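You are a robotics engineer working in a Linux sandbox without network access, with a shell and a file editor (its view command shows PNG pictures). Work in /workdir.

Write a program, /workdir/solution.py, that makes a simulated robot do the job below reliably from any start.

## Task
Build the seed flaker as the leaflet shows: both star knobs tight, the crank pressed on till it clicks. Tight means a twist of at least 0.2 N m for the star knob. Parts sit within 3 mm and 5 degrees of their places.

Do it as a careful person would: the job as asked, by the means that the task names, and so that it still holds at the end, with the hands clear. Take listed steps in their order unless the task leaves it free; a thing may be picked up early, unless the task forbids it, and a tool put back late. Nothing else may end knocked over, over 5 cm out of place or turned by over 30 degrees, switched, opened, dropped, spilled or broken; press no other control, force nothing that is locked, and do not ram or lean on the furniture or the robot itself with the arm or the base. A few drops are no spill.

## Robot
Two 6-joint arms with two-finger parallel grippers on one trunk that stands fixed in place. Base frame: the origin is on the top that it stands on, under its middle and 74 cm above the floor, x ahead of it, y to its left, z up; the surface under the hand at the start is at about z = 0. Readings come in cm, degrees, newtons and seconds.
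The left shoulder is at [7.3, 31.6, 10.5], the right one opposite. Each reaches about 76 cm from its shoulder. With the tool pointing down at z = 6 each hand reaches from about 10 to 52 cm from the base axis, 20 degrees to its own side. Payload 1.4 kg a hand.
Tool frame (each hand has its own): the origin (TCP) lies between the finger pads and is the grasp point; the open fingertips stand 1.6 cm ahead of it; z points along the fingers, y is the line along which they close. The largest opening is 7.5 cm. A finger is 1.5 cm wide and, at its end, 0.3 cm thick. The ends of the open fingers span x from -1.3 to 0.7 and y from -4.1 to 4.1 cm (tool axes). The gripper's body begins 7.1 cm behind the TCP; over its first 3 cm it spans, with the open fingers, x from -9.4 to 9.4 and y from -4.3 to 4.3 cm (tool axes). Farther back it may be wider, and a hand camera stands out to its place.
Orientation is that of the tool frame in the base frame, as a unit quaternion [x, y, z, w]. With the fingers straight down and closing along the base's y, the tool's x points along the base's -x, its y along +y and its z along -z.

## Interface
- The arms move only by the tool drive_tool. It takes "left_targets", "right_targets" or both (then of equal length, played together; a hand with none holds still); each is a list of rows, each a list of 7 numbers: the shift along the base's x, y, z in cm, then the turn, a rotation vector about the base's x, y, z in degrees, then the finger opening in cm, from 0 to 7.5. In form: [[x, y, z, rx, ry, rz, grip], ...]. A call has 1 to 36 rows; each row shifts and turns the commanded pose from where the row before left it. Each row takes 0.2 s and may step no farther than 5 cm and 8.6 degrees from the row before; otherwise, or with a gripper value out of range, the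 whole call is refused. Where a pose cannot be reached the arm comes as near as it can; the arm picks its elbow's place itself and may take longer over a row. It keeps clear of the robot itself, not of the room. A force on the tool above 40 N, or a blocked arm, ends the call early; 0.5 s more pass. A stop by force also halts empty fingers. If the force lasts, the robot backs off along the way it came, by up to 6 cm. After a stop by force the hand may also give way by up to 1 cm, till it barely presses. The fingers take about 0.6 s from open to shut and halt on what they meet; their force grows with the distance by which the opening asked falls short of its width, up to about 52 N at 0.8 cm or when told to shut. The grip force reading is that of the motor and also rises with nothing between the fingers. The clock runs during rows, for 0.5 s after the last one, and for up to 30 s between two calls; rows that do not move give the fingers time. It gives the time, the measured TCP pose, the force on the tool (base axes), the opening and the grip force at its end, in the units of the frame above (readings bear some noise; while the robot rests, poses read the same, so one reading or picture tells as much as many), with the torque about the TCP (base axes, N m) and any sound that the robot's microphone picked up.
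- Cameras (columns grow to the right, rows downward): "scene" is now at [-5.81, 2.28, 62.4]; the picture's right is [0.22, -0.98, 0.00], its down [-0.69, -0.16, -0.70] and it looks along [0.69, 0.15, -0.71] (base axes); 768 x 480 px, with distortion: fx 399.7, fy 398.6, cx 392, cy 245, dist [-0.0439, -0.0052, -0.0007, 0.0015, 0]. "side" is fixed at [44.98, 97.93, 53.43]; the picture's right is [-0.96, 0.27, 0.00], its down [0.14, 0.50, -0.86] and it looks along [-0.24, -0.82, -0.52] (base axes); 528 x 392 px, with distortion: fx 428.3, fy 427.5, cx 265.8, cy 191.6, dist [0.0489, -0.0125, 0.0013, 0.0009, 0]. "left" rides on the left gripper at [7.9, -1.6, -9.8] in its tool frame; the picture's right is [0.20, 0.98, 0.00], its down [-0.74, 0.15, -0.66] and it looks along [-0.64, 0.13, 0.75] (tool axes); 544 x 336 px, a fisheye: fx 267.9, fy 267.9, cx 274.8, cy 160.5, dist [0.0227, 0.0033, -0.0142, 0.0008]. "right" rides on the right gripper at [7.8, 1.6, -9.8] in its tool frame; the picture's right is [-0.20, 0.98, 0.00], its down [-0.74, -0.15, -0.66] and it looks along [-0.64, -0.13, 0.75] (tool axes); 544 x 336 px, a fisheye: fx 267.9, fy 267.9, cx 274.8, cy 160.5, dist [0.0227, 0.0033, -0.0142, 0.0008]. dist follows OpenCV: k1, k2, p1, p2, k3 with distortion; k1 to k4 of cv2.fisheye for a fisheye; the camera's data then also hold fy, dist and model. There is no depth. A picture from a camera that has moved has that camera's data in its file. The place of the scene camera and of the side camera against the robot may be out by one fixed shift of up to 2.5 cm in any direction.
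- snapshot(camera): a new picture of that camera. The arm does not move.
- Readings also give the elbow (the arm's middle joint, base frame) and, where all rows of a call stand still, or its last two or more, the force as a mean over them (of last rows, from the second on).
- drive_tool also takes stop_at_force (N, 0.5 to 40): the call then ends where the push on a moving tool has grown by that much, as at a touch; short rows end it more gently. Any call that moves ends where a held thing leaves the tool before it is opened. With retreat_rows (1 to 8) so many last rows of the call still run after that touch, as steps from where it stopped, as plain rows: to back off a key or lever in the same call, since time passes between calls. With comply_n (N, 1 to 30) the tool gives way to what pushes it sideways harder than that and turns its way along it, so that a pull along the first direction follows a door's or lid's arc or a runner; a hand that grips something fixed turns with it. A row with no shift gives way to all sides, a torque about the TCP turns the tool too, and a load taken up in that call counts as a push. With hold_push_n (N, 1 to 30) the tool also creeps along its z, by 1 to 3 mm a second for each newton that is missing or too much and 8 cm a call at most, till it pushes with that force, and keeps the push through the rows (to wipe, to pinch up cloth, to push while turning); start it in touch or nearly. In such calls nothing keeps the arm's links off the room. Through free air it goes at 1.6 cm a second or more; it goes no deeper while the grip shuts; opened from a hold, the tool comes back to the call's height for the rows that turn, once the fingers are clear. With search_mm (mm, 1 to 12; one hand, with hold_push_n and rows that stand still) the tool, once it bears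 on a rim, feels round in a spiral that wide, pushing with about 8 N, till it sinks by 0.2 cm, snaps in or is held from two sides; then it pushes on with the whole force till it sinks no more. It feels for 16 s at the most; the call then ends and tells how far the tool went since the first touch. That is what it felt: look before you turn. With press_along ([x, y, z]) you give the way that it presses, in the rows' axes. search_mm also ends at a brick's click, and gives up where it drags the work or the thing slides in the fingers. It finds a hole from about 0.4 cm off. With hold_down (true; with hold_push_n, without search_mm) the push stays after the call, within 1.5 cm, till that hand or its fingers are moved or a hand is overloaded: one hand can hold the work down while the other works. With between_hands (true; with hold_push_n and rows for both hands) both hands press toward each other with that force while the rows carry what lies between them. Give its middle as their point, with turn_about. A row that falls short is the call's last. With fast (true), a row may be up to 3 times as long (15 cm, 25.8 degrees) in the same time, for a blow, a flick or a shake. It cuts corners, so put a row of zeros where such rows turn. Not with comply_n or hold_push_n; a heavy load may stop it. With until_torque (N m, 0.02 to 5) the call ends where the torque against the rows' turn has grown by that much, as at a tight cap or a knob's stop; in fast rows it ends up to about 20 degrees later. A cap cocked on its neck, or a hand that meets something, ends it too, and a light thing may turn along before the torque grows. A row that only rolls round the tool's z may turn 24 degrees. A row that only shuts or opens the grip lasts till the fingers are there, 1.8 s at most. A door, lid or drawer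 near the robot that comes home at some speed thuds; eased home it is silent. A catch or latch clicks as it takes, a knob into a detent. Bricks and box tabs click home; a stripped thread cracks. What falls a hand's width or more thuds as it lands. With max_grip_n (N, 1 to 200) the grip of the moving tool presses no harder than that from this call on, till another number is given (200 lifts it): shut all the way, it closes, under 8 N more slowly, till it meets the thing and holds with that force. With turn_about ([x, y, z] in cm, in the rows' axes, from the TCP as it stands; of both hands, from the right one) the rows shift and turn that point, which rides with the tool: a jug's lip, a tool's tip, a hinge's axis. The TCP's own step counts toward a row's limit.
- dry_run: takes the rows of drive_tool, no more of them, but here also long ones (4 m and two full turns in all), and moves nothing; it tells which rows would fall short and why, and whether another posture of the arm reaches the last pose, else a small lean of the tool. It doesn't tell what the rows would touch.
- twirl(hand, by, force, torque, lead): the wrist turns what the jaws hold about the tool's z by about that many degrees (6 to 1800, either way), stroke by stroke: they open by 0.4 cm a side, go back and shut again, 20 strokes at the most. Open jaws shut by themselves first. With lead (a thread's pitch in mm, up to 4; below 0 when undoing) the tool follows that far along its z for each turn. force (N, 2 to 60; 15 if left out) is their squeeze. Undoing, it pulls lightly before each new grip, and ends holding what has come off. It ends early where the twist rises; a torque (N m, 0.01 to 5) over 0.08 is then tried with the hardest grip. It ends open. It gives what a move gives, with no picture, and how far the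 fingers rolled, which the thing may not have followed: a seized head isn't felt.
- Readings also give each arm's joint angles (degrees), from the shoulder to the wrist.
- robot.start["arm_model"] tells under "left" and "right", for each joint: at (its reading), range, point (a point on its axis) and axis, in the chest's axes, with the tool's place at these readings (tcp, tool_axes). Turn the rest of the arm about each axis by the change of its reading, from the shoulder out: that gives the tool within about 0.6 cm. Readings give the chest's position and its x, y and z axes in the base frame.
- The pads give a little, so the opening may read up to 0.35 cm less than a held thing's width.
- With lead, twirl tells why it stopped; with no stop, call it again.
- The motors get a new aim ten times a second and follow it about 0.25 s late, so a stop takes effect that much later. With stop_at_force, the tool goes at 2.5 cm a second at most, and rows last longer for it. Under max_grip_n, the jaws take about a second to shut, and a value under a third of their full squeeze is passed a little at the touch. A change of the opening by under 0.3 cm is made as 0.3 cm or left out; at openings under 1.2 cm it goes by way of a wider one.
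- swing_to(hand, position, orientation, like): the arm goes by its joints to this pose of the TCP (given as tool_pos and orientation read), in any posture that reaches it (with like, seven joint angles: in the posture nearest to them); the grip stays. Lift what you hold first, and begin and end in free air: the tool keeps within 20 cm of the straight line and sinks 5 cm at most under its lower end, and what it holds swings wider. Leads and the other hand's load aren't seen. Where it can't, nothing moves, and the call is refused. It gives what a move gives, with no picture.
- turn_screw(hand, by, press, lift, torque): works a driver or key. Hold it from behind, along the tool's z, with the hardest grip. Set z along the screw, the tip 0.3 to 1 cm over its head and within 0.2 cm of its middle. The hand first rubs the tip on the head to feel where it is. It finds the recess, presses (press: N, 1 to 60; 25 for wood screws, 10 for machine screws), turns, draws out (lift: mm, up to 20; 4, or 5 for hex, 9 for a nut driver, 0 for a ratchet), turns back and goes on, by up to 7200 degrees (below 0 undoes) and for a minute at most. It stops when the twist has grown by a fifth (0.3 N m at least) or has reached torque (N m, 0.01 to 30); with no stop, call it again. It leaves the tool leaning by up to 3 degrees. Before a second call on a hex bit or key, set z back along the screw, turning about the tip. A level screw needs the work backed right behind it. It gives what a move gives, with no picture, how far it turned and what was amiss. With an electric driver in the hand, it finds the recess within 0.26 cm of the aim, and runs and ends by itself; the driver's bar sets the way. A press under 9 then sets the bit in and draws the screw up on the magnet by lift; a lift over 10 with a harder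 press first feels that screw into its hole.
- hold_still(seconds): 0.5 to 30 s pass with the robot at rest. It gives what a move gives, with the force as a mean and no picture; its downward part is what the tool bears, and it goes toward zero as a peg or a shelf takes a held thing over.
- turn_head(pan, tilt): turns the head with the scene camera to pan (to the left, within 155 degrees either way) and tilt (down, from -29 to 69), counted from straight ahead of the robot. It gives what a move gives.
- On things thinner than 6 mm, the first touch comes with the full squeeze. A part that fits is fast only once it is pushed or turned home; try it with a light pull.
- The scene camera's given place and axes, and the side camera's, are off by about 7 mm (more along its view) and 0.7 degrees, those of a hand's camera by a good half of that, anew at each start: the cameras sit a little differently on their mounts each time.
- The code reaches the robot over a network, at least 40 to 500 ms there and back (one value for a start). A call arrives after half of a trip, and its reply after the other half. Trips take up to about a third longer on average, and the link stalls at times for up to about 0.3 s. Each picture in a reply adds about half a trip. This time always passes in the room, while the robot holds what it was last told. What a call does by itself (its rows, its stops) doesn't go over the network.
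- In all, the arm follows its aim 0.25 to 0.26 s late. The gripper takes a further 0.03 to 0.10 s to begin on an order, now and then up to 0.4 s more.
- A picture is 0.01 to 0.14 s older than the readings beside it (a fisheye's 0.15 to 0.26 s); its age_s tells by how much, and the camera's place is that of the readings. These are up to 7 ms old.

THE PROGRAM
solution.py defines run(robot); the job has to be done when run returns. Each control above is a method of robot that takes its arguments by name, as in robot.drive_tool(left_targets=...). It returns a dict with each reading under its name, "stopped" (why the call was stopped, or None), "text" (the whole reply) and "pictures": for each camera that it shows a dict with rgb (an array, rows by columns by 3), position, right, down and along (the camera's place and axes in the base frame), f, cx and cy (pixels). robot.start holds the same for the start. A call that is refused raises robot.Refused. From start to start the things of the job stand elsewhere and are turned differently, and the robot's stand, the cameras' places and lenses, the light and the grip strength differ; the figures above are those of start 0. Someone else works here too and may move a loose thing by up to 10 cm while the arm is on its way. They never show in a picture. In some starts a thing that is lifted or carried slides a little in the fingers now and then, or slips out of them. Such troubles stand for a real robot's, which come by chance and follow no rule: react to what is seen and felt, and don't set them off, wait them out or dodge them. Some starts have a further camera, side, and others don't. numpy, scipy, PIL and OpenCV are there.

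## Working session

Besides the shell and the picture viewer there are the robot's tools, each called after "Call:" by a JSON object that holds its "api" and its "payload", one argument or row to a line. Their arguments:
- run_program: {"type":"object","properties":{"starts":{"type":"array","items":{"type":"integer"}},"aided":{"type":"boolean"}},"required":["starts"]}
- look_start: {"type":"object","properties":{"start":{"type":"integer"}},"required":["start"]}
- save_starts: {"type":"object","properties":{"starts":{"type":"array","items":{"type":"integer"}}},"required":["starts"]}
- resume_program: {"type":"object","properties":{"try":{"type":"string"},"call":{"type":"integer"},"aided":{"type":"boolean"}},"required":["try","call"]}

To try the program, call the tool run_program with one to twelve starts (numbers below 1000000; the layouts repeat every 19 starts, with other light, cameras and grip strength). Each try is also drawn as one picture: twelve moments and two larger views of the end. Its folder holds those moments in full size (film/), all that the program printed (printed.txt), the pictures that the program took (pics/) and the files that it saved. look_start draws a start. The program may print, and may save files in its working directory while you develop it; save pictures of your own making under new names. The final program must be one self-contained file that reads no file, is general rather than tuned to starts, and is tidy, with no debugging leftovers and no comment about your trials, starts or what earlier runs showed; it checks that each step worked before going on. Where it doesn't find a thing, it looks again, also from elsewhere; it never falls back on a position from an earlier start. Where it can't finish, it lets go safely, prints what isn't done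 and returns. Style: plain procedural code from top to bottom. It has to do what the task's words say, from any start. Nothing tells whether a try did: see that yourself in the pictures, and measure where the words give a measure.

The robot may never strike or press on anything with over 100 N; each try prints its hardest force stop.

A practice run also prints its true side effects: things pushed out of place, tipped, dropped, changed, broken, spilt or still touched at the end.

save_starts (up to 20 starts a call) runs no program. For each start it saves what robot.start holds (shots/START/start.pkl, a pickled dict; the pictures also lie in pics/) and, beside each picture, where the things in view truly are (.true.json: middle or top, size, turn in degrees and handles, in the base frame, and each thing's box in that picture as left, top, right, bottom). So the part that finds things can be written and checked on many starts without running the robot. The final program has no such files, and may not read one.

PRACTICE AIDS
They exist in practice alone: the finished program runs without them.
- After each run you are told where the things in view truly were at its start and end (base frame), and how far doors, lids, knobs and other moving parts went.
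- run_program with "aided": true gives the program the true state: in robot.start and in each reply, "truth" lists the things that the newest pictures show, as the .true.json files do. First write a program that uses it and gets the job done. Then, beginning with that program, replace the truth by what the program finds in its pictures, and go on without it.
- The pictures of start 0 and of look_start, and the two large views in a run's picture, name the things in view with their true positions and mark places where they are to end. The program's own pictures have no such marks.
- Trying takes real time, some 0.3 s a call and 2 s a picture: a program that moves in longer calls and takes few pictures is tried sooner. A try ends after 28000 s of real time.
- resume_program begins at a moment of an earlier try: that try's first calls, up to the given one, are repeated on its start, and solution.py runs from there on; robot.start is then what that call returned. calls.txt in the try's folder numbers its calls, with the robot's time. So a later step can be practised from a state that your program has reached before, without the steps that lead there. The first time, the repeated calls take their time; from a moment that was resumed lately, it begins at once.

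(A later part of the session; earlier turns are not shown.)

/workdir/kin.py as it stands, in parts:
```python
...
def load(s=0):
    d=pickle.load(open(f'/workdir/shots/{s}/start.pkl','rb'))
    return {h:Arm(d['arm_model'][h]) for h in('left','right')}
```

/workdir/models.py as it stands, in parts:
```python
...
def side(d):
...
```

View /workdir/start0/pics/000_scene.png

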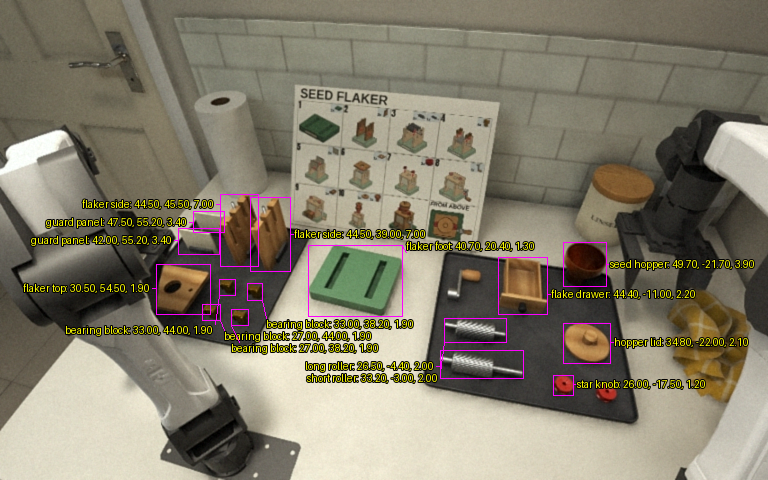

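```bash
cd /workdir; cat ba.py ba_p.py ba_f.py cal.py mont.py geo.py leaf.py; ls v runs/004_start0 | head -80; ls pics | head
```

```text
from models import *
import pickle,json,os
from mont import mont,bright
np.set_printoptions(precision=3,suppress=True,linewidth=160)
def used(kind,d):
    class Tr(dict):
        def __getitem__(s,k): s.u.add(k);return dict.__getitem__(s,k)
        def get(s,k,v): return s[k] if k in s else v
    t=Tr(d);t.u=set();MAKE[kind](t);return t.u
def twist(x): return frame(x[:3],x[3:])
def ba(d,views,cams,objs,free,sigs,draw=None):
    """views: dict(c,img,cam,objs=[(obj index or (kind,T))],mask); cams: dict(T,T0,sig,pivot); objs: dict(kind,T,T0,sig)"""
    d0=dict(d);kinds={o['kind'] for o in objs};U={k:sorted(used(k,d)&set(free)) for k in kinds};ix={k:i for i,k in enumerate(free)};nf=len(free)
    N=nf+6*len(cams)+6*len(objs)
    for sig in sigs:
        M={k:MAKE[k](d) for k in kinds};dM={k:{u:MAKE[k]({**d,u:d[u]+.01}) for u in U[k]} for k in kinds}
        H=np.zeros((N,N));b=np.zeros(N);rs=[]
        for v in views:
            C=cams[v['cam']]['T'];c=v['c'];Ci=inv(C);piv=C@at(0,0,13)
            sol=[moved(s,objs[i]['T']) for i in v['objs'] for s in M[objs[i]['kind']]['solids']]+v.get('extra',[])
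            v['draw']=[];allp=[]
            for i in v['objs']:
                o=objs[i];T=Ci@o['T'];eye=apply(inv(T),[0,0,0]);E=outline(M[o['kind']],eye)
                uv,n,sc=normals(c,apply(T,E[:,:3]),E[:,3:]@T[:3,:3].T)
                ok=inside(c,uv)&(sc>3)&(np.linalg.norm(E[:,:3]-eye,axis=1)>1)&(np.linalg.norm(E[:,:3]-eye,axis=1)<v.get('far',40))
                if 'mask' in v: ok&=sample(v['mask'],uv[None])[0]==0
                if ok.sum()==0: continue
                ok[ok]=~hidden(apply(o['T'],E[ok,:3]),C[:3,3],sol)
                if ok.sum()==0: continue
                E,uv,n=E[ok],uv[ok],n[ok]
                s,g=profile(v['img'],uv,n,max(3,int(2.5*sig)));off,w=peak(s,g,sig)
                w=w/(1+(off/(sig*.6))**2);rs+=list(off[w>.3]);v['draw'].append((uv,off,w))
                P=E[:,:3];Q=apply(T,P);cols=[];Jm=[]
                def dd(Q2,h): return ((pix(c,Q2)-uv)*n).sum(1)/h
                for u in U[o['kind']]: cols.append(ix[u]);Jm.append(dd(apply(T,outline(dM[o['kind']][u],eye)[ok,:3]),.01))
                for k in range(6):
                    X=twist(np.eye(6)[k]*.01)
                    cols.append(nf+6*v['cam']+k);Jm.append(dd(apply(inv(X)@T,P),.01))
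                    cols.append(nf+6*len(cams)+6*i+k);Jm.append(dd(apply(T@X,P),.01))
                Jm=np.array(Jm).T;H[np.ix_(cols,cols)]+=Jm.T@(Jm*w[:,None])/sig**2;b[cols]+=Jm.T@(w*off)/sig**2
        for k in free: H[ix[k],ix[k]]+=1/.3**2;b[ix[k]]+=(d0[k]-d[k])/.3**2
        for j,o in enumerate(cams+objs):
            X=inv(o['T'])@o['T0'];e=np.r_[X[:3,3],rotvec(X)];sl=nf+6*j+np.arange(6);H[sl,sl]+=1/np.array(o['sig'])**2;b[sl]+=e/np.array(o['sig'])**2
        x=np.linalg.solve(H,b)
        for k in free: d[k]+=x[ix[k]]
        for j,o in enumerate(cams+objs): o['T']=o['T']@twist(x[nf+6*j:nf+6*j+6])
    print('n',len(rs),'mad',np.median(np.abs(rs)))
    sd=np.sqrt(np.diag(np.linalg.inv(H)))
    print(' '.join(f'{k}={d[k]:.3f}({sd[ix[k]]*1000:.0f})' for k in free))
def show(v,z=1,crop=None):
    im=cv2.resize(bright(v['c']['rgb']),None,fx=z,fy=z,interpolation=cv2.INTER_CUBIC)
    for uv,off,w in v['draw']:
        for p,o,k in zip(uv,off,w): cv2.circle(im,tuple(((p+.5)*z*8-4).astype(int)),5*z//2+3,(0,255,0) if k>.3 and abs(o)<1 else (255,0,255),-1,cv2.LINE_AA,3)
    return cv2.rotate(im,cv2.ROTATE_180)
def toolT(o,h): return frame(o[h+'_tool_pos'],Rot.from_quat(o[h+'_orientation']).as_matrix())
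from ba import *
df,ML,MR=pickle.load(open('fing.pkl','rb'));d={**D0,**{k:v for k,v in df.items() if k[0].isupper()}}
L=pickle.load(open('runs/004_start0/log.pkl','rb'))
S=[('foot',40.7,20.4,0,85),('side',44.5,45.5,.4,-90),('side',44.5,39,.4,90),('panel',42,55.2,.4,-90),('panel',47.5,55.2,.4,-90),('block',33,44,.4,-90),('block',29.7,40.4,.4,-91),('block',33,38.2,.4,-90),('block',27,38.2,.4,-90),('top',30.5,54.5,1.4,-90),
 ('long',26.5,-3,2,-90),('short',33.2,-3,2,-90),('lid',34.8,-22,.4,0),('hopper',49.7,-21.7,.4,0),('drawer',40.9,-11,.4,-90),('knob',26,-17.5,.4,0),('knob',26,-23.5,.4,0),('crank',40.5,1.5,1.3,-90)]
sg=lambda k:[.5,.5,.2,3,3,3] if k in('crank',) else [.3,.3,.02,.1,.1,.5] if k in('drawer','knob') else [.05,.05,.05,2,2,.5] if k=='hopper' else [.04,.04,.02,.1,.1,.4]
objs=[dict(kind=k,T=at(*p),T0=at(*p),sig=sg(k)) for k,*p in S]
M={k:MAKE[k](d) for k in MAKE}
def fmask(c,Mt,g):
    m=np.zeros(c['rgb'].shape[:2],'u1');Ti=inv(Mt)
    A=[[.6,0,1.8],[-.9,0,1.7],[.6,.3,1.7],[.7,.7,-1.2],[-2.8,0,-1.2]];B=[[.7,0,-1.2],[.7,.7,-1.2],[-2.8,0,-1.2],[-6.3,.1,-6],[1.1,.1,-6.5],[1.1,2.7,-6.5],[.9,1.9,-4.3],[-2,3.2,-6]]
    for s in(-1,1):
        for V in(A,B): cv2.fillConvexPoly(m,cv2.convexHull(pix(c,apply(Ti@fingerT(g,s),V)).astype('i4')),255)
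    m[255:]=255
    return cv2.dilate(m,np.ones((9,9)))
def coarse(c,img,C,mask):
    sol=[moved(s,o['T']) for o in objs for s in M[o['kind']]['solids']];E=[]
    for o in objs:
        e=outline(M[o['kind']],apply(inv(o['T']),C[:3,3]));E.append(np.c_[apply(o['T'],e[:,:3]),e[:,3:]@o['T'][:3,:3].T])
    E=np.vstack(E);r=np.linalg.norm(E[:,:3]-C[:3,3],axis=1);E=E[(r>1)&(r<35)];E=E[~hidden(E[:,:3],C[:3,3],sol)]
    g=cv2.GaussianBlur(img,(0,0),1.5);rng=np.random.default_rng(0)
    Ci=inv(C);Q=apply(Ci,E[:,:3]);uv,n,_=normals(c,Q,E[:,3:]@Ci[:3,:3].T);ok=inside(c,uv,-10);Q,n=Q[ok],n[ok];k=rng.permutation(len(Q))[:300];Q,n=Q[k],n[k]
    def score(G):
        R=Rot.from_rotvec(G[:,3:],degrees=True).as_matrix();U=pix(c,np.einsum('gnj,gjk->gnk',Q[None]-G[:,None,:3],R))
        return (np.minimum(np.linalg.norm(sample(g,U+2*n)-sample(g,U-2*n),axis=2),.2)*inside(c,U)*(sample(mask,U)==0)).mean(1)
    G=np.stack(np.meshgrid(0,0,0,np.arange(-8,8,.5),np.arange(-8,8,.5),np.arange(-6,6.1,2)),-1).reshape(-1,6);s=score(G);G=G[np.argsort(-s)[:20]]
    for k in range(14):
        X=rng.normal(size=(500,6))*[.4,.4,.4,.3,.3,1]*.85**k;X[:,3]+=X[:,1]/18*57;X[:,4]-=X[:,0]/18*57
        G=np.vstack([G,G[rng.integers(len(G),size=500)]+X]);s=score(G);G=G[np.argsort(-s)[:20]]
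    return C@twist(G[0])
views=[];cams=[]
for h,o,c in L:
    Mt=ML if h=='left' else MR;C=toolT(o,h)@Mt;img=prep(c['rgb']);mask=fmask(c,Mt,7.5)
    views.append(dict(c=c,img=img,cam=len(cams),objs=range(len(objs)),mask=mask,far=30,h=h,Mt=Mt,o=o))
    cams.append(dict(T=coarse(c,img,C,mask),T0=C,sig=[2,2,2,8,8,8]))
pickle.dump((d,views,cams,objs),open('ba0.pkl','wb'))
ba(d,views,cams,objs,[],[3,2,2])
mont([show(views[i])[60:] for i in(0,5,8,12,16,20,27,29,30,33,36,41)],'v/m.png',3)
from ba import *
d=dict(D0);views=[];cams=[];objs=[];oi={}
def fo(g):
    if g not in oi:
        oi[g]=[len(objs),len(objs)+1]
        for s in(-1,1): objs.append(dict(kind='finger',T=fingerT(g,s),T0=fingerT(g,s),sig=[1e-4]*6))
    return oi[g]
from scipy.optimize import minimize
def coarse(c,img,T0,g):
    m=finger(d);best=None;rng=np.random.default_rng(0)
    gx=cv2.GaussianBlur(img.mean(2),(0,0),1.2)
    E=np.vstack([np.c_[apply(fingerT(g,s),m['edges'][:,:3]),m['edges'][:,3:]*[1,s,1]] for s in(-1,1)])
    E=E[~hidden(E[:,:3],T0[:3,3],[moved(q,fingerT(g,s)) for s in(-1,1) for q in m['solids']])]
    Ti=inv(T0);Q=apply(Ti,E[:,:3]);uv,n,_=normals(c,Q,E[:,3:]@Ti[:3,:3].T)
    G=np.stack(np.meshgrid(np.arange(-1,1.01,.08),np.arange(-1,1.01,.08),np.arange(-1.4,1.41,.14)),-1).reshape(-1,3)
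    U=pix(c,Q[None]-G[:,None]);sc=np.minimum(np.abs(sample(gx,U+1.5*n)-sample(gx,U-1.5*n)),.08).mean(1)
    return T0@at(*G[sc.argmax()])
L=pickle.load(open('runs/005_start0/log.pkl','rb'))
for s in range(19):
    o=pickle.load(open(f'shots/{s}/start.pkl','rb'))
    for h in('left','right'):
        c=o['pictures'][h];T0=inv(toolT(o,h))@camT(c);img=prep(c['rgb'])
        if s==0:
            for hh,oo,cc in L[:12]:
                if hh==h and oo[h+'_grip_width']>0: views.append(dict(c=cc,img=prep(cc['rgb']),cam=len(cams),objs=fo(oo[h+'_grip_width'])))
        views.append(dict(c=c,img=img,cam=len(cams),objs=fo(7.5)))
        cams.append(dict(T=coarse(c,img,T0,7.5),T0=T0,sig=[.35,.35,.5,.5,.5,.5]))
free=[k for k in d if k[0].isupper() and k not in('Dz','Cz','Ez','Sz','Kz')]
ba(d,views,cams,objs,free,[3,3,2,2,1.5,1.5,1,1,1,1,1,1])
X=np.array([np.r_[(inv(c['T0'])@c['T'])[:3,3],rotvec(inv(c['T0'])@c['T'])] for c in cams]);print(X[:4],X.mean(0),X.std(0))
pickle.dump((d,cams[0]['T'],cams[1]['T']),open('fing.pkl','wb'))
mont([show(views[i],2)[120:520,200:900] for i in(0,3,8,12,13,20)],'v/m.png',2)
from ba import *
import kin
from scipy.optimize import least_squares
d,views,cams,objs=pickle.load(open('ba1.pkl','rb'));A=kin.load()
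for h in('left','right'):
    a=A[h];data=[]
    for i,(v,c) in enumerate(zip(views,cams)):
        if v['h']!=h or i in(17,34):continue
        Tr=toolT(v['o'],h);q=a.ik(Tr[:3,3],Tr[:3,:3],np.array(v['o'][h+'_joint angles'])[kin.J])[0]
        p,R,P,Ax=a.fk(q,True)
        cm=[(P[1]+P[2])/2,(P[2]+P[3])/2,P[4],P[5]+R[:,2]*4];ms=[1.4,1,.8,.8];fr=[1,2,3,5]
        tau=np.array([sum(m*np.cross(x-P[j],[0,0,-.098])@Ax[j] for x,m,f in zip(cm,ms,fr) if f>=j) for j in range(6)])
        data.append((q,tau,c['T']@inv(v['Mt'])))
    qm=np.mean([x[0] for x in data],0)
    for name,on in(('off',[0]),('+sag',[0,1]),('+gain',[0,2]),('+base',[0,3]),('sag gain',[0,1,2]),('sag base',[0,1,3]),('all',[0,1,2,3,4])):
        m=np.repeat([k in on for k in range(5)],6)
        def res(x,pr=1):
            r=[];x=x*m
            for q,tau,Tt in data:
                p,R=a.fk(q+x[:6]+x[6:12]*tau+x[12:18]*(q-qm)/100);B=at(*a.pt[0]);T=B@twist(x[18:24]*[1,1,1,1,1,0])@inv(B)@frame(p,R)@twist(x[24:])
                r+=[*(T[:3,3]-Tt[:3,3])/.07,*rotvec(T@inv(Tt))/.2]
            return np.r_[r,x[:6]/5,x[6:12]/1,x[12:18]/3,x[18:24]/1,x[24:]/.3] if pr else np.array(r).reshape(-1,6)*([.07]*3+[.2]*3)
        x=least_squares(res,np.zeros(30),loss='soft_l1').x;print(h,name,x[m].round(2),'\n   rms',res(x,0).std(0))
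import sys,pickle,cv2,numpy as np
def mont(ims,fn,cols=3):
    ims=list(ims)
    while len(ims)%cols: ims.append(ims[0]*0)
    cv2.imwrite(fn,np.vstack([np.hstack(ims[i:i+cols]) for i in range(0,len(ims),cols)]))
def bright(rgb,g=.7): return ((rgb[...,::-1]/255.)**g*255).astype('u1')
if __name__=='__main__':
    L=pickle.load(open(sys.argv[1]+'/log.pkl','rb'));ims=[]
    for i in eval(sys.argv[2]):
        im=cv2.rotate(bright(L[i][2]['rgb']),cv2.ROTATE_180)[60:];cv2.putText(im,str(i),(30,30),0,.8,(0,255,255),2);ims.append(im)
    mont(ims,'v/m.png')
import numpy as np, cv2, json
from scipy.spatial.transform import Rotation as Rot
def camR(c): return np.array([c['right'],c['down'],c['along']],float)
def project(c,P):
    P=np.atleast_2d(np.asarray(P,float)); q=(P-np.asarray(c['position']))@camR(c).T
    d=c['dist']
    if c['model']=='fisheye':
        r=np.hypot(q[:,0],q[:,1])+1e-12; t=np.arctan2(r,q[:,2]); t2=t*t
        s=t*(1+t2*(d[0]+t2*(d[1]+t2*(d[2]+t2*d[3]))))/r
        x,y=q[:,0]*s,q[:,1]*s
    else:
        a,b=q[:,0]/q[:,2],q[:,1]/q[:,2]; r2=a*a+b*b; k=1+r2*(d[0]+r2*(d[1]+r2*d[4]))
        x=a*k+2*d[2]*a*b+d[3]*(r2+2*a*a); y=b*k+d[2]*(r2+2*b*b)+2*d[3]*a*b
    return np.c_[c['f']*x+c['cx'],c['fy']*y+c['cy']]
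def rays(c,uv):
    uv=np.atleast_2d(np.asarray(uv,float)); K=np.array([[c['f'],0,c['cx']],[0,c['fy'],c['cy']],[0,0,1]])
    d=np.array(c['dist'],float)
    if c['model']=='fisheye':
        x=(uv[:,0]-c['cx'])/c['f'];y=(uv[:,1]-c['cy'])/c['fy'];td=np.hypot(x,y)+1e-12;t=td.copy()
        for _ in range(12):
            t2=t*t; t=td/(1+t2*(d[0]+t2*(d[1]+t2*(d[2]+t2*d[3]))))
        v=np.c_[x/td*np.sin(t),y/td*np.sin(t),np.cos(t)]
    else:
        n=cv2.undistortPoints(uv[:,None],K,d)[:,0]; v=np.c_[n,np.ones(len(n))]
    v=v@camR(c); return v/np.linalg.norm(v,axis=1,keepdims=True)
def onz(c,uv,z):
    v=rays(c,uv);p=np.asarray(c['position']);return p+v*((z-p[2])/v[:,2])[:,None]
def tri(obs):
    A=np.zeros((3,3));b=np.zeros(3)
    for c,uv in obs:
        v=rays(c,uv)[0];M=np.eye(3)-np.outer(v,v);A+=M;b+=M@np.asarray(c['position'])
    return np.linalg.solve(A,b)
import cv2,numpy as np
W=cv2.imread('v/leaf.png')
def crop(x,y,s,g=1.0):
    im=W[y-s:y+s,x-s:x+s]; im=cv2.resize(im,(480,480),interpolation=cv2.INTER_LANCZOS4)
    return cv2.warpAffine((np.clip(im/255.*g,0,1)**.8*255).astype('u1'),cv2.getRotationMatrix2D((240,240),10,1),(480,480))
L=[crop(797,222,55,2.2),crop(1350,218,55,2.3),crop(946,254,52,1.3),crop(1500,243,52,1.3),crop(1305,528,55,2.5),crop(790,540,55,2.3),crop(420,555,58,1.1),crop(1345,892,70,2.3),crop(1355,1275,85,1.8)]
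cv2.imwrite('v/leaf2.png',np.vstack([np.hstack(L[i:i+3]) for i in(0,3,6)]))
runs/004_start0:
calls.txt
film
film.png
log.pkl
pics
printed.txt
solution.py

v:
all0.png
all1.png
all2.png
f_left.png
f_right.png
leaf.png
leaf2.png
m.png
```

```bash
cd /workdir; python3 -c "
import pickle,numpy as np
d=pickle.load(open('shots/0/start.pkl','rb'))
for k,v in d.items():
    if k=='pictures':
        for c,p in v.items(): print(c,{a:(b if a!='rgb' else b.shape) for a,b in p.items()})
    else: print(k,str(v)[:1500])
"; cat shots/0/pics/000_scene.true.json | head -c 2500; ls shots/0/pics
```

```text
stopped None
text time: 0.0
left_tool_pos: [19.59, 52.44, 12.27]
left_orientation: [0.001, 1.0, 0.0, -0.002]
left_wrist_force: [0.0, 0.1, 0.1]
left_wrist_torque: [0.0, 0.0, -0.01]
left_grip_width: 7.5
left_grip_force: 0.1
left_joint angles: [-51.1, 3.5, 0.0, 101.6, 75.0, 90.2, -51.2]
left_elbow: [8.32, 32.8, 36.89]
right_tool_pos: [39.71, -29.58, 12.42]
right_orientation: [0.001, 1.0, 0.004, -0.008]
right_wrist_force: [0.5, 0.3, -0.1]
right_wrist_torque: [0.03, 0.03, 0.01]
right_grip_width: 7.5
right_grip_force: 0.0
right_joint angles: [0.4, 25.5, 0.0, 73.6, 81.8, 89.5, 0.5]
right_elbow: [19.41, -29.89, 34.29]
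chest position: [-0.01, 0.01, 10.51]
chest axes: [[1.0, 0.0, 0.0], [0.0, 1.0, 0.0], [0.0, 0.0, 1.0]]
head pan, tilt: [12.6, 45.3]
time 0.0
left_tool_pos [19.59, 52.44, 12.27]
left_orientation [0.001, 1.0, 0.0, -0.002]
left_wrist_force [0.0, 0.1, 0.1]
left_wrist_torque [0.0, 0.0, -0.01]
left_grip_width 7.5
left_grip_force 0.1
left_joint angles [-51.1, 3.5, 0.0, 101.6, 75.0, 90.2, -51.2]
left_elbow [8.32, 32.8, 36.89]
right_tool_pos [39.71, -29.58, 12.42]
right_orientation [0.001, 1.0, 0.004, -0.008]
right_wrist_force [0.5, 0.3, -0.1]
right_wrist_torque [0.03, 0.03, 0.01]
right_grip_width 7.5
right_grip_force 0.0
right_joint angles [0.4, 25.5, 0.0, 73.6, 81.8, 89.5, 0.5]
right_elbow [19.41, -29.89, 34.29]
chest position [-0.01, 0.01, 10.51]
chest axes [[1.0, 0.0, 0.0], [0.0, 1.0, 0.0], [0.0, 0.0, 1.0]]
head pan, tilt [12.6, 45.3]
scene {'position': array([-5.81,  2.28, 62.4 ]), 'right': array([ 0.2188, -0.9758,  0.    ]), 'down': array([-0.6937, -0.1556, -0.7033]), 'along': array([ 0.6863,  0.1539, -0.7109]), 'f': 399.7, 'cx': 392.0, 'cy': 245.0, 'fy': 398.6, 'dist': array([-0.0439, -0.0052, -0.0007,  0.0015,  0.    ]), 'model': 'radial', 'age_s': 0.014, 'rgb': (480, 768, 3)}
right {'position': array([ 32.06, -28.03,  22.25]), 'right': array([0.2034, 0.9791, 0.0057]), 'down': array([ 0.7497, -0.1594,  0.6423]), 'along': array([ 0.6298, -0.1263, -0.7664]), 'f': 267.9, 'cx': 274.8, 'cy': 160.5, 'fy': 267.9, 'dist': array([ 0.0227,  0.0033, -0.0142,  0.0008]), 'model': 'fisheye', 'age_s': 0.189, 'rgb': (336, 544, 3)}
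left {'position': array([11.78, 50.84, 22.08]), 'right': array([-0.2029,  0.9792,  0.0026]), 'down': array([0.7416, 0.1519, 0.6535]), 'along': array([ 0.6395,  0.1345, -0.7569]), 'f': 267.9, 'cx': 274.8, 'cy': 160.5, 'fy': 267.9, 'dist': array([ 0.0227,  0.0033, -0.0142,  0.0008]), 'model': 'fisheye', 'age_s': 0.171, 'rgb': (336, 544, 3)}
side {'position': array([44.98, 97.93, 53.43]), 'right': array([-0.9617,  0.2743,  0.    ]), 'down': array([ 0.1413,  0.4953, -0.8571]), 'along': array([-0.2351, -0.8243, -0.5151]), 'f': 428.3, 'cx': 265.8, 'cy': 191.6, 'fy': 427.5, 'dist': array([ 0.0489, -0.0125,  0.0013,  0.0009,  0.    ]), 'model': 'radial', 'age_s': 0.043, 'rgb': (392, 528, 3)}
arm_model {'left': {'at': [-51.15, 3.46, 0.0, 101.61, 75.04, 90.2, -51.23], 'range': [[-148.0, 173.0], [-88.0, 118.0], [0.0, 0.0], [2.0, 175.0], [-88.0, 88.0], [2.0, 178.0], [-118.0, 118.0]], 'point': [[6.0, 30.0, -4.09], [7.26, 31.56, 0.0], [7.26, 31.56, 0.0], [8.26, 32.8, 26.36], [24.08, 52.43, 25.78], [26.54, 55.5, 18.37], [24.05, 52.43, 14.85]], 'axis': [[0.0, 0.0, -1.0], [-0.7787, 0.6273, 0.0], [0.0, 0.0, 0.0], [-0.7787, 0.6273, 0.0], [-0.7787, 0.6273, 0.0], [0.6273, 0.7787, -0.0018], [0.0039, -0.0007, 1.0]], 'slides': [False, False, False, False, False, False, False], 'tcp': [19.6, 52.44, 1.77], 'tool_axes': [[-1.0, 0.0015, 0.0039], [0.0015, 1.0, 0.0007], [-0.0039, 0.0007, -1.0]]}, 'right': {'at': [0.42, 25.48, 0.0, 73.64, 81.82, 89.53, 0.52], 'range': [[-148.0, 173.0], [-88.0, 118.0], [0.0, 0.0], [2.0, 175.0], [-88.0, 88.0], [2.0, 178.0], [-118.0, 118.0]], 'point': [[6.0, -30.0, -4.09], [8.0, -29.98, 0.0], [8.0, -29.98, 0.0], [19.36, -29.9, 23.84], [44.5, -29.72, 25.88], [48.33, -29.69, 18.41], [44.32, -29.69, 14.95]], 'axis': [[0.0, 0.0, 1.0], [-0.0073, 1.0, 0.0], [0.0, 0.0, 0.0], [-0.0073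, 1.0, 0.0], [-0.0073, 1.0, 0.0], [-0.9998, -0.0073, 0.0164], [-0.0165, 0.0081, -0.9998]], 'slides': [False, False, False, False, False, False, False], 'tcp': [39.7, -29.58, 1.92], 'tool_axes': [[-0.9999, 0.0018, 0.0165], [0.0019, 1.0, 0.008], [-0.0165, 0.0081, -0.9998]]}}
{"time_s": 0.0, "things": [{"name": "flaker foot", "centre": [40.7, 20.4, 1.3], "size": [15.0, 13.0, 2.6], "yaw": 85.0, "tilt": 0, "foot_top_z": [0.0, 2.6], "box": [308, 245, 402, 316]}, {"name": "flaker side", "centre": [44.5, 45.5, 7.0], "size": [1.4, 9.6, 13.2], "yaw": -90.0, "tilt": 0, "foot_top_z": [0.4, 13.6], "box": [220, 194, 258, 266]}, {"name": "guard panel", "centre": [42.0, 55.2, 3.4], "size": [7.4, 0.4, 6.0], "yaw": -90.0, "tilt": 0, "foot_top_z": [0.4, 6.4], "box": [178, 228, 219, 254]}, {"name": "bearing block", "centre": [33.0, 44.0, 1.9], "size": [2.1, 1.6, 3.0], "yaw": -90.0, "tilt": 0, "foot_top_z": [0.4, 3.4], "box": [219, 279, 235, 295]}, {"name": "bearing block", "centre": [27.0, 44.0, 1.9], "size": [2.1, 1.6, 3.0], "yaw": -90.0, "tilt": 0, "foot_top_z": [0.4, 3.4], "box": [202, 304, 220, 320]}, {"name": "flaker side", "centre": [44.5, 39.0, 7.0], "size": [1.4, 9.6, 13.2], "yaw": 90.0, "tilt": 0, "foot_top_z": [0.4, 13.6], "box": [250, 197, 290, 271]}, {"name": "guard panel", "centre": [47.5, 55.2, 3.4], "size": [7.4, 0.4, 6.0], "yaw": -90.0, "tilt": 0, "foot_top_z": [0.4, 6.4], "box": [193, 211, 224, 232]}, {"name": "bearing block", "centre": [33.0, 38.2, 1.9], "size": [2.1, 1.6, 3.0], "yaw": -90.0, "tilt": 0, "foot_top_z": [0.4, 3.4], "box": [247, 283, 262, 300]}, {"name": "bearing block", "centre": [27.0, 38.2, 1.9], "size": [2.1, 1.6, 3.0], "yaw": -90.0, "tilt": 0, "foot_top_z": [0.4, 3.4], "box": [231, 309, 248, 325]}, {"name": "long roller", "centre": [26.5, -4.4, 2.0], "size":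 [3.2, 3.2, 13.2], "yaw": 0.0, "tilt": 90, "foot_top_z": [0.1, 3.8], "box": [440, 350, 523, 378]}, {"name": "short roller", "centre": [33.2, -3.0, 2.0], "size": [3.2, 3.2, 10.4], "yaw": 0.0, "tilt": 90, "foot_top_z": [0.1, 3.8], "box": [444, 318, 506, 342]}, {"name": "flaker top", "centre": [30.5, 54.5, 1.9], "size": [10.4, 9.6, 1.0], "yaw": -90.0, "tilt": 0, "foot_top_z": [1.4, 2.4], "box": [156, 264, 210, 314]}, {"name": "seed hopper", "centre": [49.7, -21.7, 3.9], "size": [7.3, 6.9, 7.0], "yaw": -171.0, "tilt": 2, "foot_top_z": [0.3, 7.6], "box": [563, 242, 606, 286]}, {"name": "hopper lid", "centre": [34.8, -22.0, 2.1], "size": [7.4, 7.4, 3.4], "yaw": -90.0, "tilt": 0, "foot_top_z": [0.4, 3.8], "box": [563, 323, 610, 363]}, {"name": "flake drawer", "centre": [44.4, -11.0, 2.2], "size": [8.0, 11.8, 3.6], "yaw": -90.0, "tilt": 0, "foot_top_z": [0.4, 4.0], "box": [498, 257, 547, 314]}, {"name": "star knob", "centre": [26.0, -17.5, 1.2], "size": [2.7, 2.6,000_left.json
000_left.png
000_left.true.json
000_right.json
000_right.png
000_right.true.json
000_scene.json
000_scene.png
000_scene.true.json
000_side.json
000_side.png
000_side.true.json
```

View /workdir/v/leaf.png

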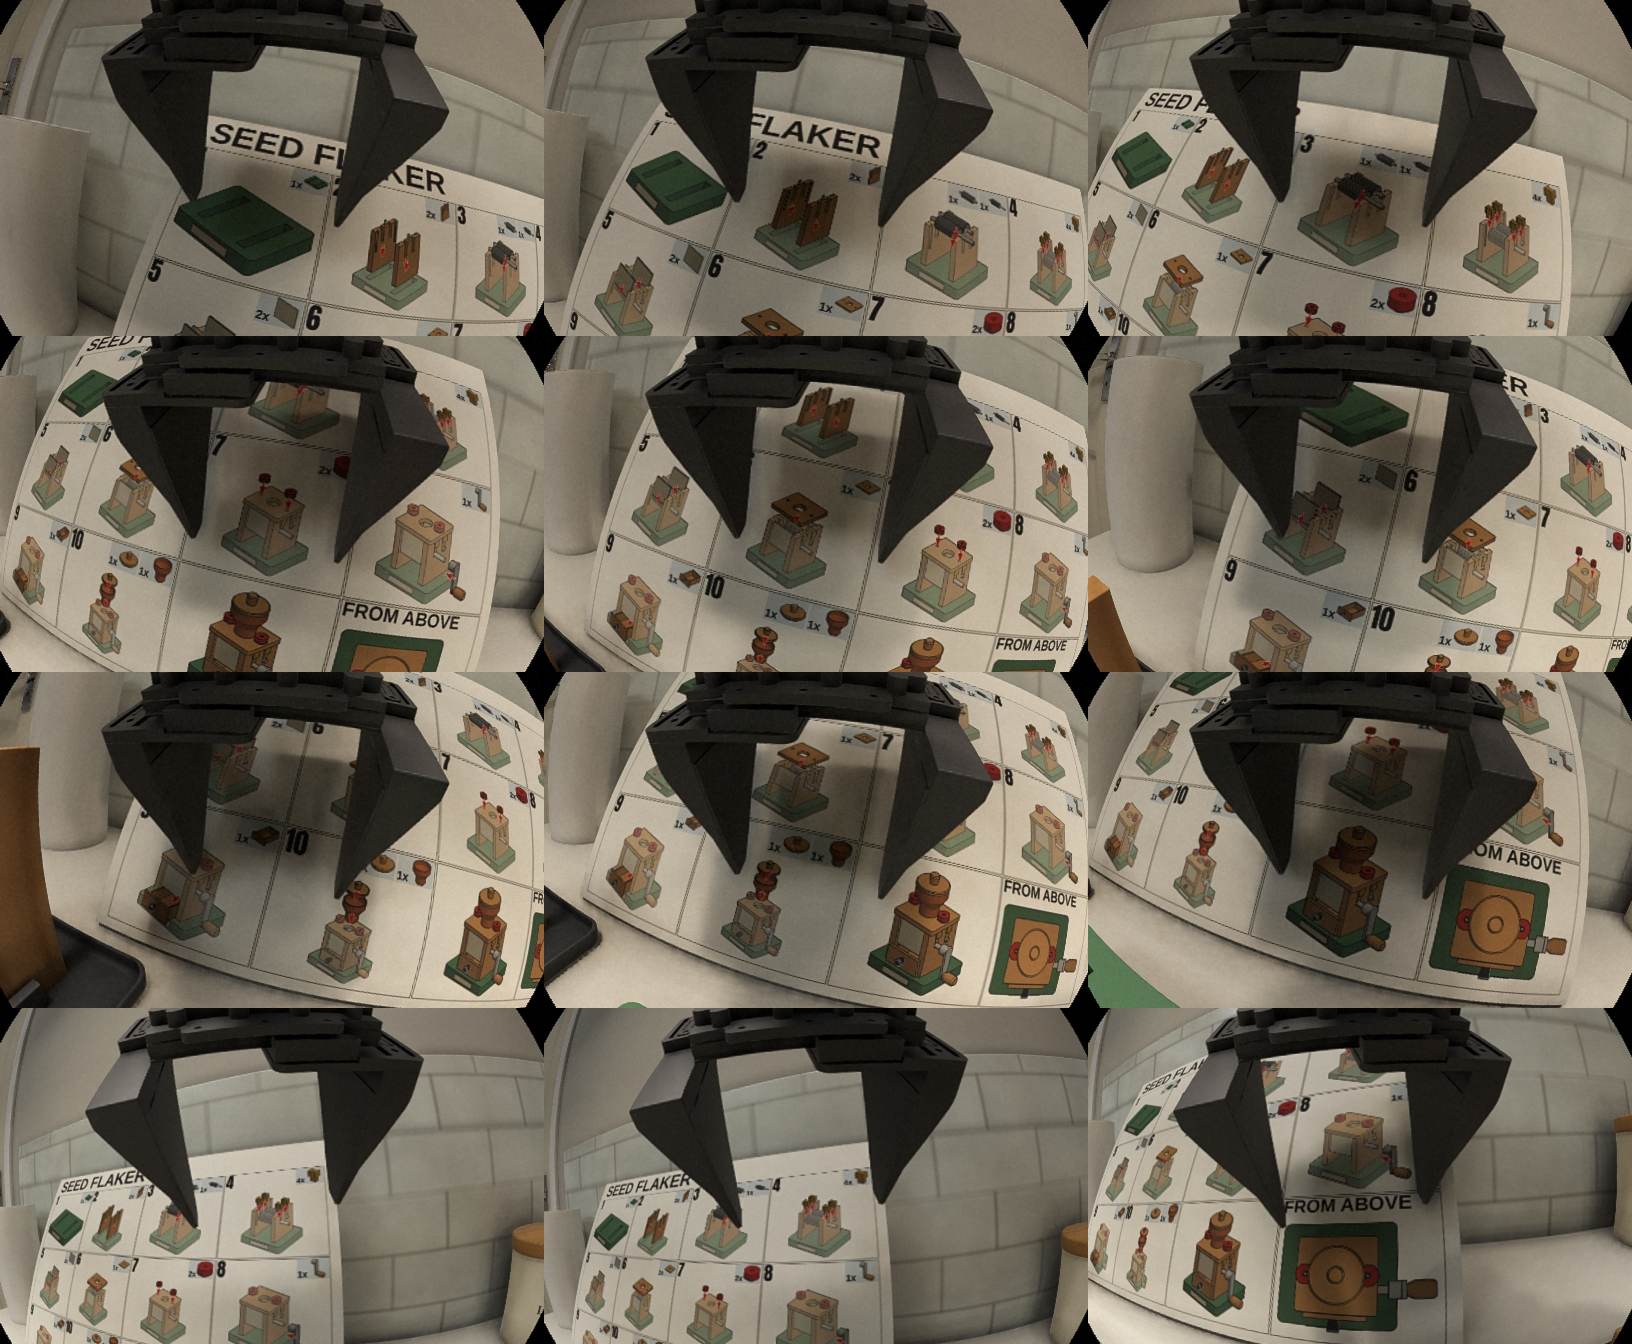

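```bash
cd /workdir; python3 mont.py runs/004_start0 "[0,5,8,12,16,20,27,29,30,33,36,41]"; python3 -c "
import json,glob
for s in range(19):
    T={}
    for f in glob.glob(f'shots/{s}/pics/*.true.json'):
        for t in json.load(open(f))['things']:
            T[(t['name'],tuple(t['centre']))]=t
    out={}
    for (n,c),t in sorted(T.items()):
        out.setdefault(n.split()[-1] if 'roller' not in n else n.split()[0],[]).append('%.0f,%.0f/%d'%(c[0],c[1],t['yaw']))
    print(s,'side' if glob.glob(f'shots/{s}/pics/*side.png') else '-',' '.join(k+':'+'|'.join(v) for k,v in out.items()))
"
```

```text
0 side block:27,38/-90|27,44/-90|33,38/-90|33,44/-90 drawer:44,-11/-90 foot:41,20/85 side:44,39/90|44,46/-90 top:30,54/-90 panel:42,55/-90|48,55/-90 lid:35,-22/-90 long:26,-4/0 hopper:50,-22/-171 short:33,-3/0 knob:26,-18/-90
1 side block:26,49/-86|26,43/-86|32,49/-86|32,43/-86 drawer:44,-6/-90 foot:40,27/-74 side:43,51/-86|43,44/94 top:28,59/-86 panel:40,61/-86|45,61/-86 lid:35,-17/-90 long:26,1/0 hopper:44,-16/-109 short:33,2/0 knob:26,-12/-90
2 side block:26,44/-89|26,38/-89|32,44/-89|32,38/-89 drawer:44,-11/-90 foot:40,17/80 side:43,46/-89|44,39/91 top:29,54/-89 panel:41,56/-89|46,56/-89 lid:35,-22/-90 long:26,-4/0 hopper:45,-25/32 short:33,-3/0 knob:26,-18/-90
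3 side block:26,48/-89|27,43/-89|32,49/-89|33,43/-89 drawer:44,-7/-90 foot:41,26/-145 side:44,50/-89|44,44/91 top:30,59/-89 panel:41,60/-89|47,60/-89 lid:35,-18/-90 long:26,-0/0 hopper:46,-18/-90 short:33,1/0 knob:26,-13/-90
4 side block:26,48/-88|26,42/-88|32,48/-88|32,43/-88 drawer:44,-6/-90 foot:40,23/81 side:44,50/-88|44,44/92 top:29,59/-88 panel:41,60/-88|46,60/-88 lid:35,-17/-90 long:26,1/0 hopper:46,-18/-90 short:33,2/0 knob:26,-12/-90
5 side block:26,44/-88|26,38/-88|32,44/-88|32,38/-88 drawer:44,-11/-90 foot:41,15/-165 side:43,46/-88|44,39/92 top:29,54/-88 panel:40,56/-88|46,56/-88 lid:35,-22/-90 long:26,-4/0 hopper:48,-21/158 short:33,-3/0 knob:26,-18/-90
6 side block:22,41/-91|22,47/-91|28,41/-91|28,47/-91 drawer:39,-6/-90 foot:33,28/-175 side:39,42/89|39,48/-91 top:25,58/-91 panel:37,58/-91|42,58/-91 lid:30,-17/-90 long:22,1/0 hopper:42,-16/-19 short:28,2/0 knob:21,-12/-90
7 side block:26,44/-90|26,50/-90|32,44/-90|32,50/-90 drawer:44,-6/-90 foot:40,24/-174 side:44,45/90|44,51/-90 top:30,60/-90 panel:41,61/-90|47,61/-90 lid:35,-17/-90 long:26,1/0 hopper:49,-16/-173 short:33,2/0 knob:26,-12/-90
8 side block:21,47/-87|22,41/-87|27,47/-87|28,41/-87 drawer:39,-6/-90 foot:35,23/-108 side:39,49/-87|39,43/93 top:24,57/-87 panel:36,59/-87|41,59/-87 lid:30,-17/-90 long:22,1/0 hopper:45,-19/-95 short:28,2/0 knob:21,-12/-90
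9 side block:26,43/-86|26,37/-86|32,44/-86|32,38/-86 drawer:44,-11/-90 foot:39,22/95 side:44,46/-86|44,39/94 top:29,54/-86 panel:40,55/-86|46,56/-86 lid:35,-22/-90 long:26,-4/0 hopper:48,-21/-14 short:33,-3/0 knob:35,-14/68
10 side block:26,41/-82|27,35/-82|32,42/-82|32,36/-82 drawer:44,-11/-90 foot:41,18/106 side:43,45/-82|44,38/98 top:28,52/-82 panel:39,54/-82|45,55/-82 lid:35,-22/-90 long:26,-4/0 hopper:49,-24/21 short:33,-3/0 knob:26,-18/-90
11 side block:26,37/-91|26,42/-91|32,37/-91|32,42/-91 drawer:44,-11/-90 foot:36,22/-97 side:43,37/89|43,44/-91 top:29,53/-91 panel:41,54/-91|46,54/-91 lid:35,-22/-90 long:26,-4/0 hopper:48,-26/11 short:33,-3/0 knob:26,-18/-90
12 side block:26,37/-92|26,42/-92|32,36/-92|32,42/-92 drawer:43,-11/-90 foot:41,19/-86 side:44,37/88|44,43/-92 top:30,53/-92 panel:42,53/-92|47,53/-92 lid:35,-22/-90 long:26,-4/0 hopper:46,-22/-90 short:33,-3/0 knob:26,-18/-90
13 side block:27,38/-90|27,44/-90|33,38/-90|33,44/-90 drawer:44,-11/-90 foot:38,22/179 side:44,39/90|44,46/-90 top:30,54/-90 panel:42,55/-90|48,55/-90 lid:35,-22/-90 long:26,-4/0 hopper:44,-26/-171 short:33,-3/0 knob:35,-13/-71
14 side block:27,43/-90|27,49/-90|33,43/-90|33,49/-90 drawer:44,-6/-90 foot:41,26/19 side:44,44/90|44,50/-90 top:30,60/-90 panel:42,60/-90|48,60/-90 lid:35,-17/-90 long:26,1/0 hopper:50,-18/-48 short:33,2/0 knob:26,-12/-90
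15 side block:22,43/-90|22,49/-90|28,43/-90|28,49/-90 drawer:39,-6/-90 foot:36,25/128 side:39,44/90|39,50/-90 top:25,59/-90 panel:37,60/-90|42,60/-90 lid:30,-17/-90 long:22,1/0 hopper:42,-20/-79 short:28,2/0 knob:21,-12/-90
16 side block:27,39/-91|27,45/-91|33,39/-91|33,45/-91 drawer:44,-11/-90 foot:39,22/-102 side:44,40/89|44,46/-91 top:30,55/-91 panel:42,56/-91|47,56/-91 lid:35,-22/-90 long:26,-4/0 hopper:46,-22/-90 short:33,-3/0 knob:26,-18/-90
17 side block:27,48/-90|27,54/-90|33,48/-90|33,54/-90 drawer:44,-1/-90 foot:39,31/-102 side:44,49/90|44,56/-90 top:30,64/-90 panel:42,65/-90|48,65/-90 lid:35,-12/-90 long:26,6/0 hopper:48,-15/63 short:33,7/0 knob:26,-8/-90
18 side block:21,42/-91|21,48/-91|27,42/-91|27,47/-91 drawer:39,-6/-90 foot:36,24/-70 side:39,42/89|39,49/-91 top:25,58/-91 panel:36,58/-91|42,58/-91 lid:30,-17/-90 long:22,1/0 hopper:41,-18/-90 short:28,2/0 knob:21,-12/-90
```

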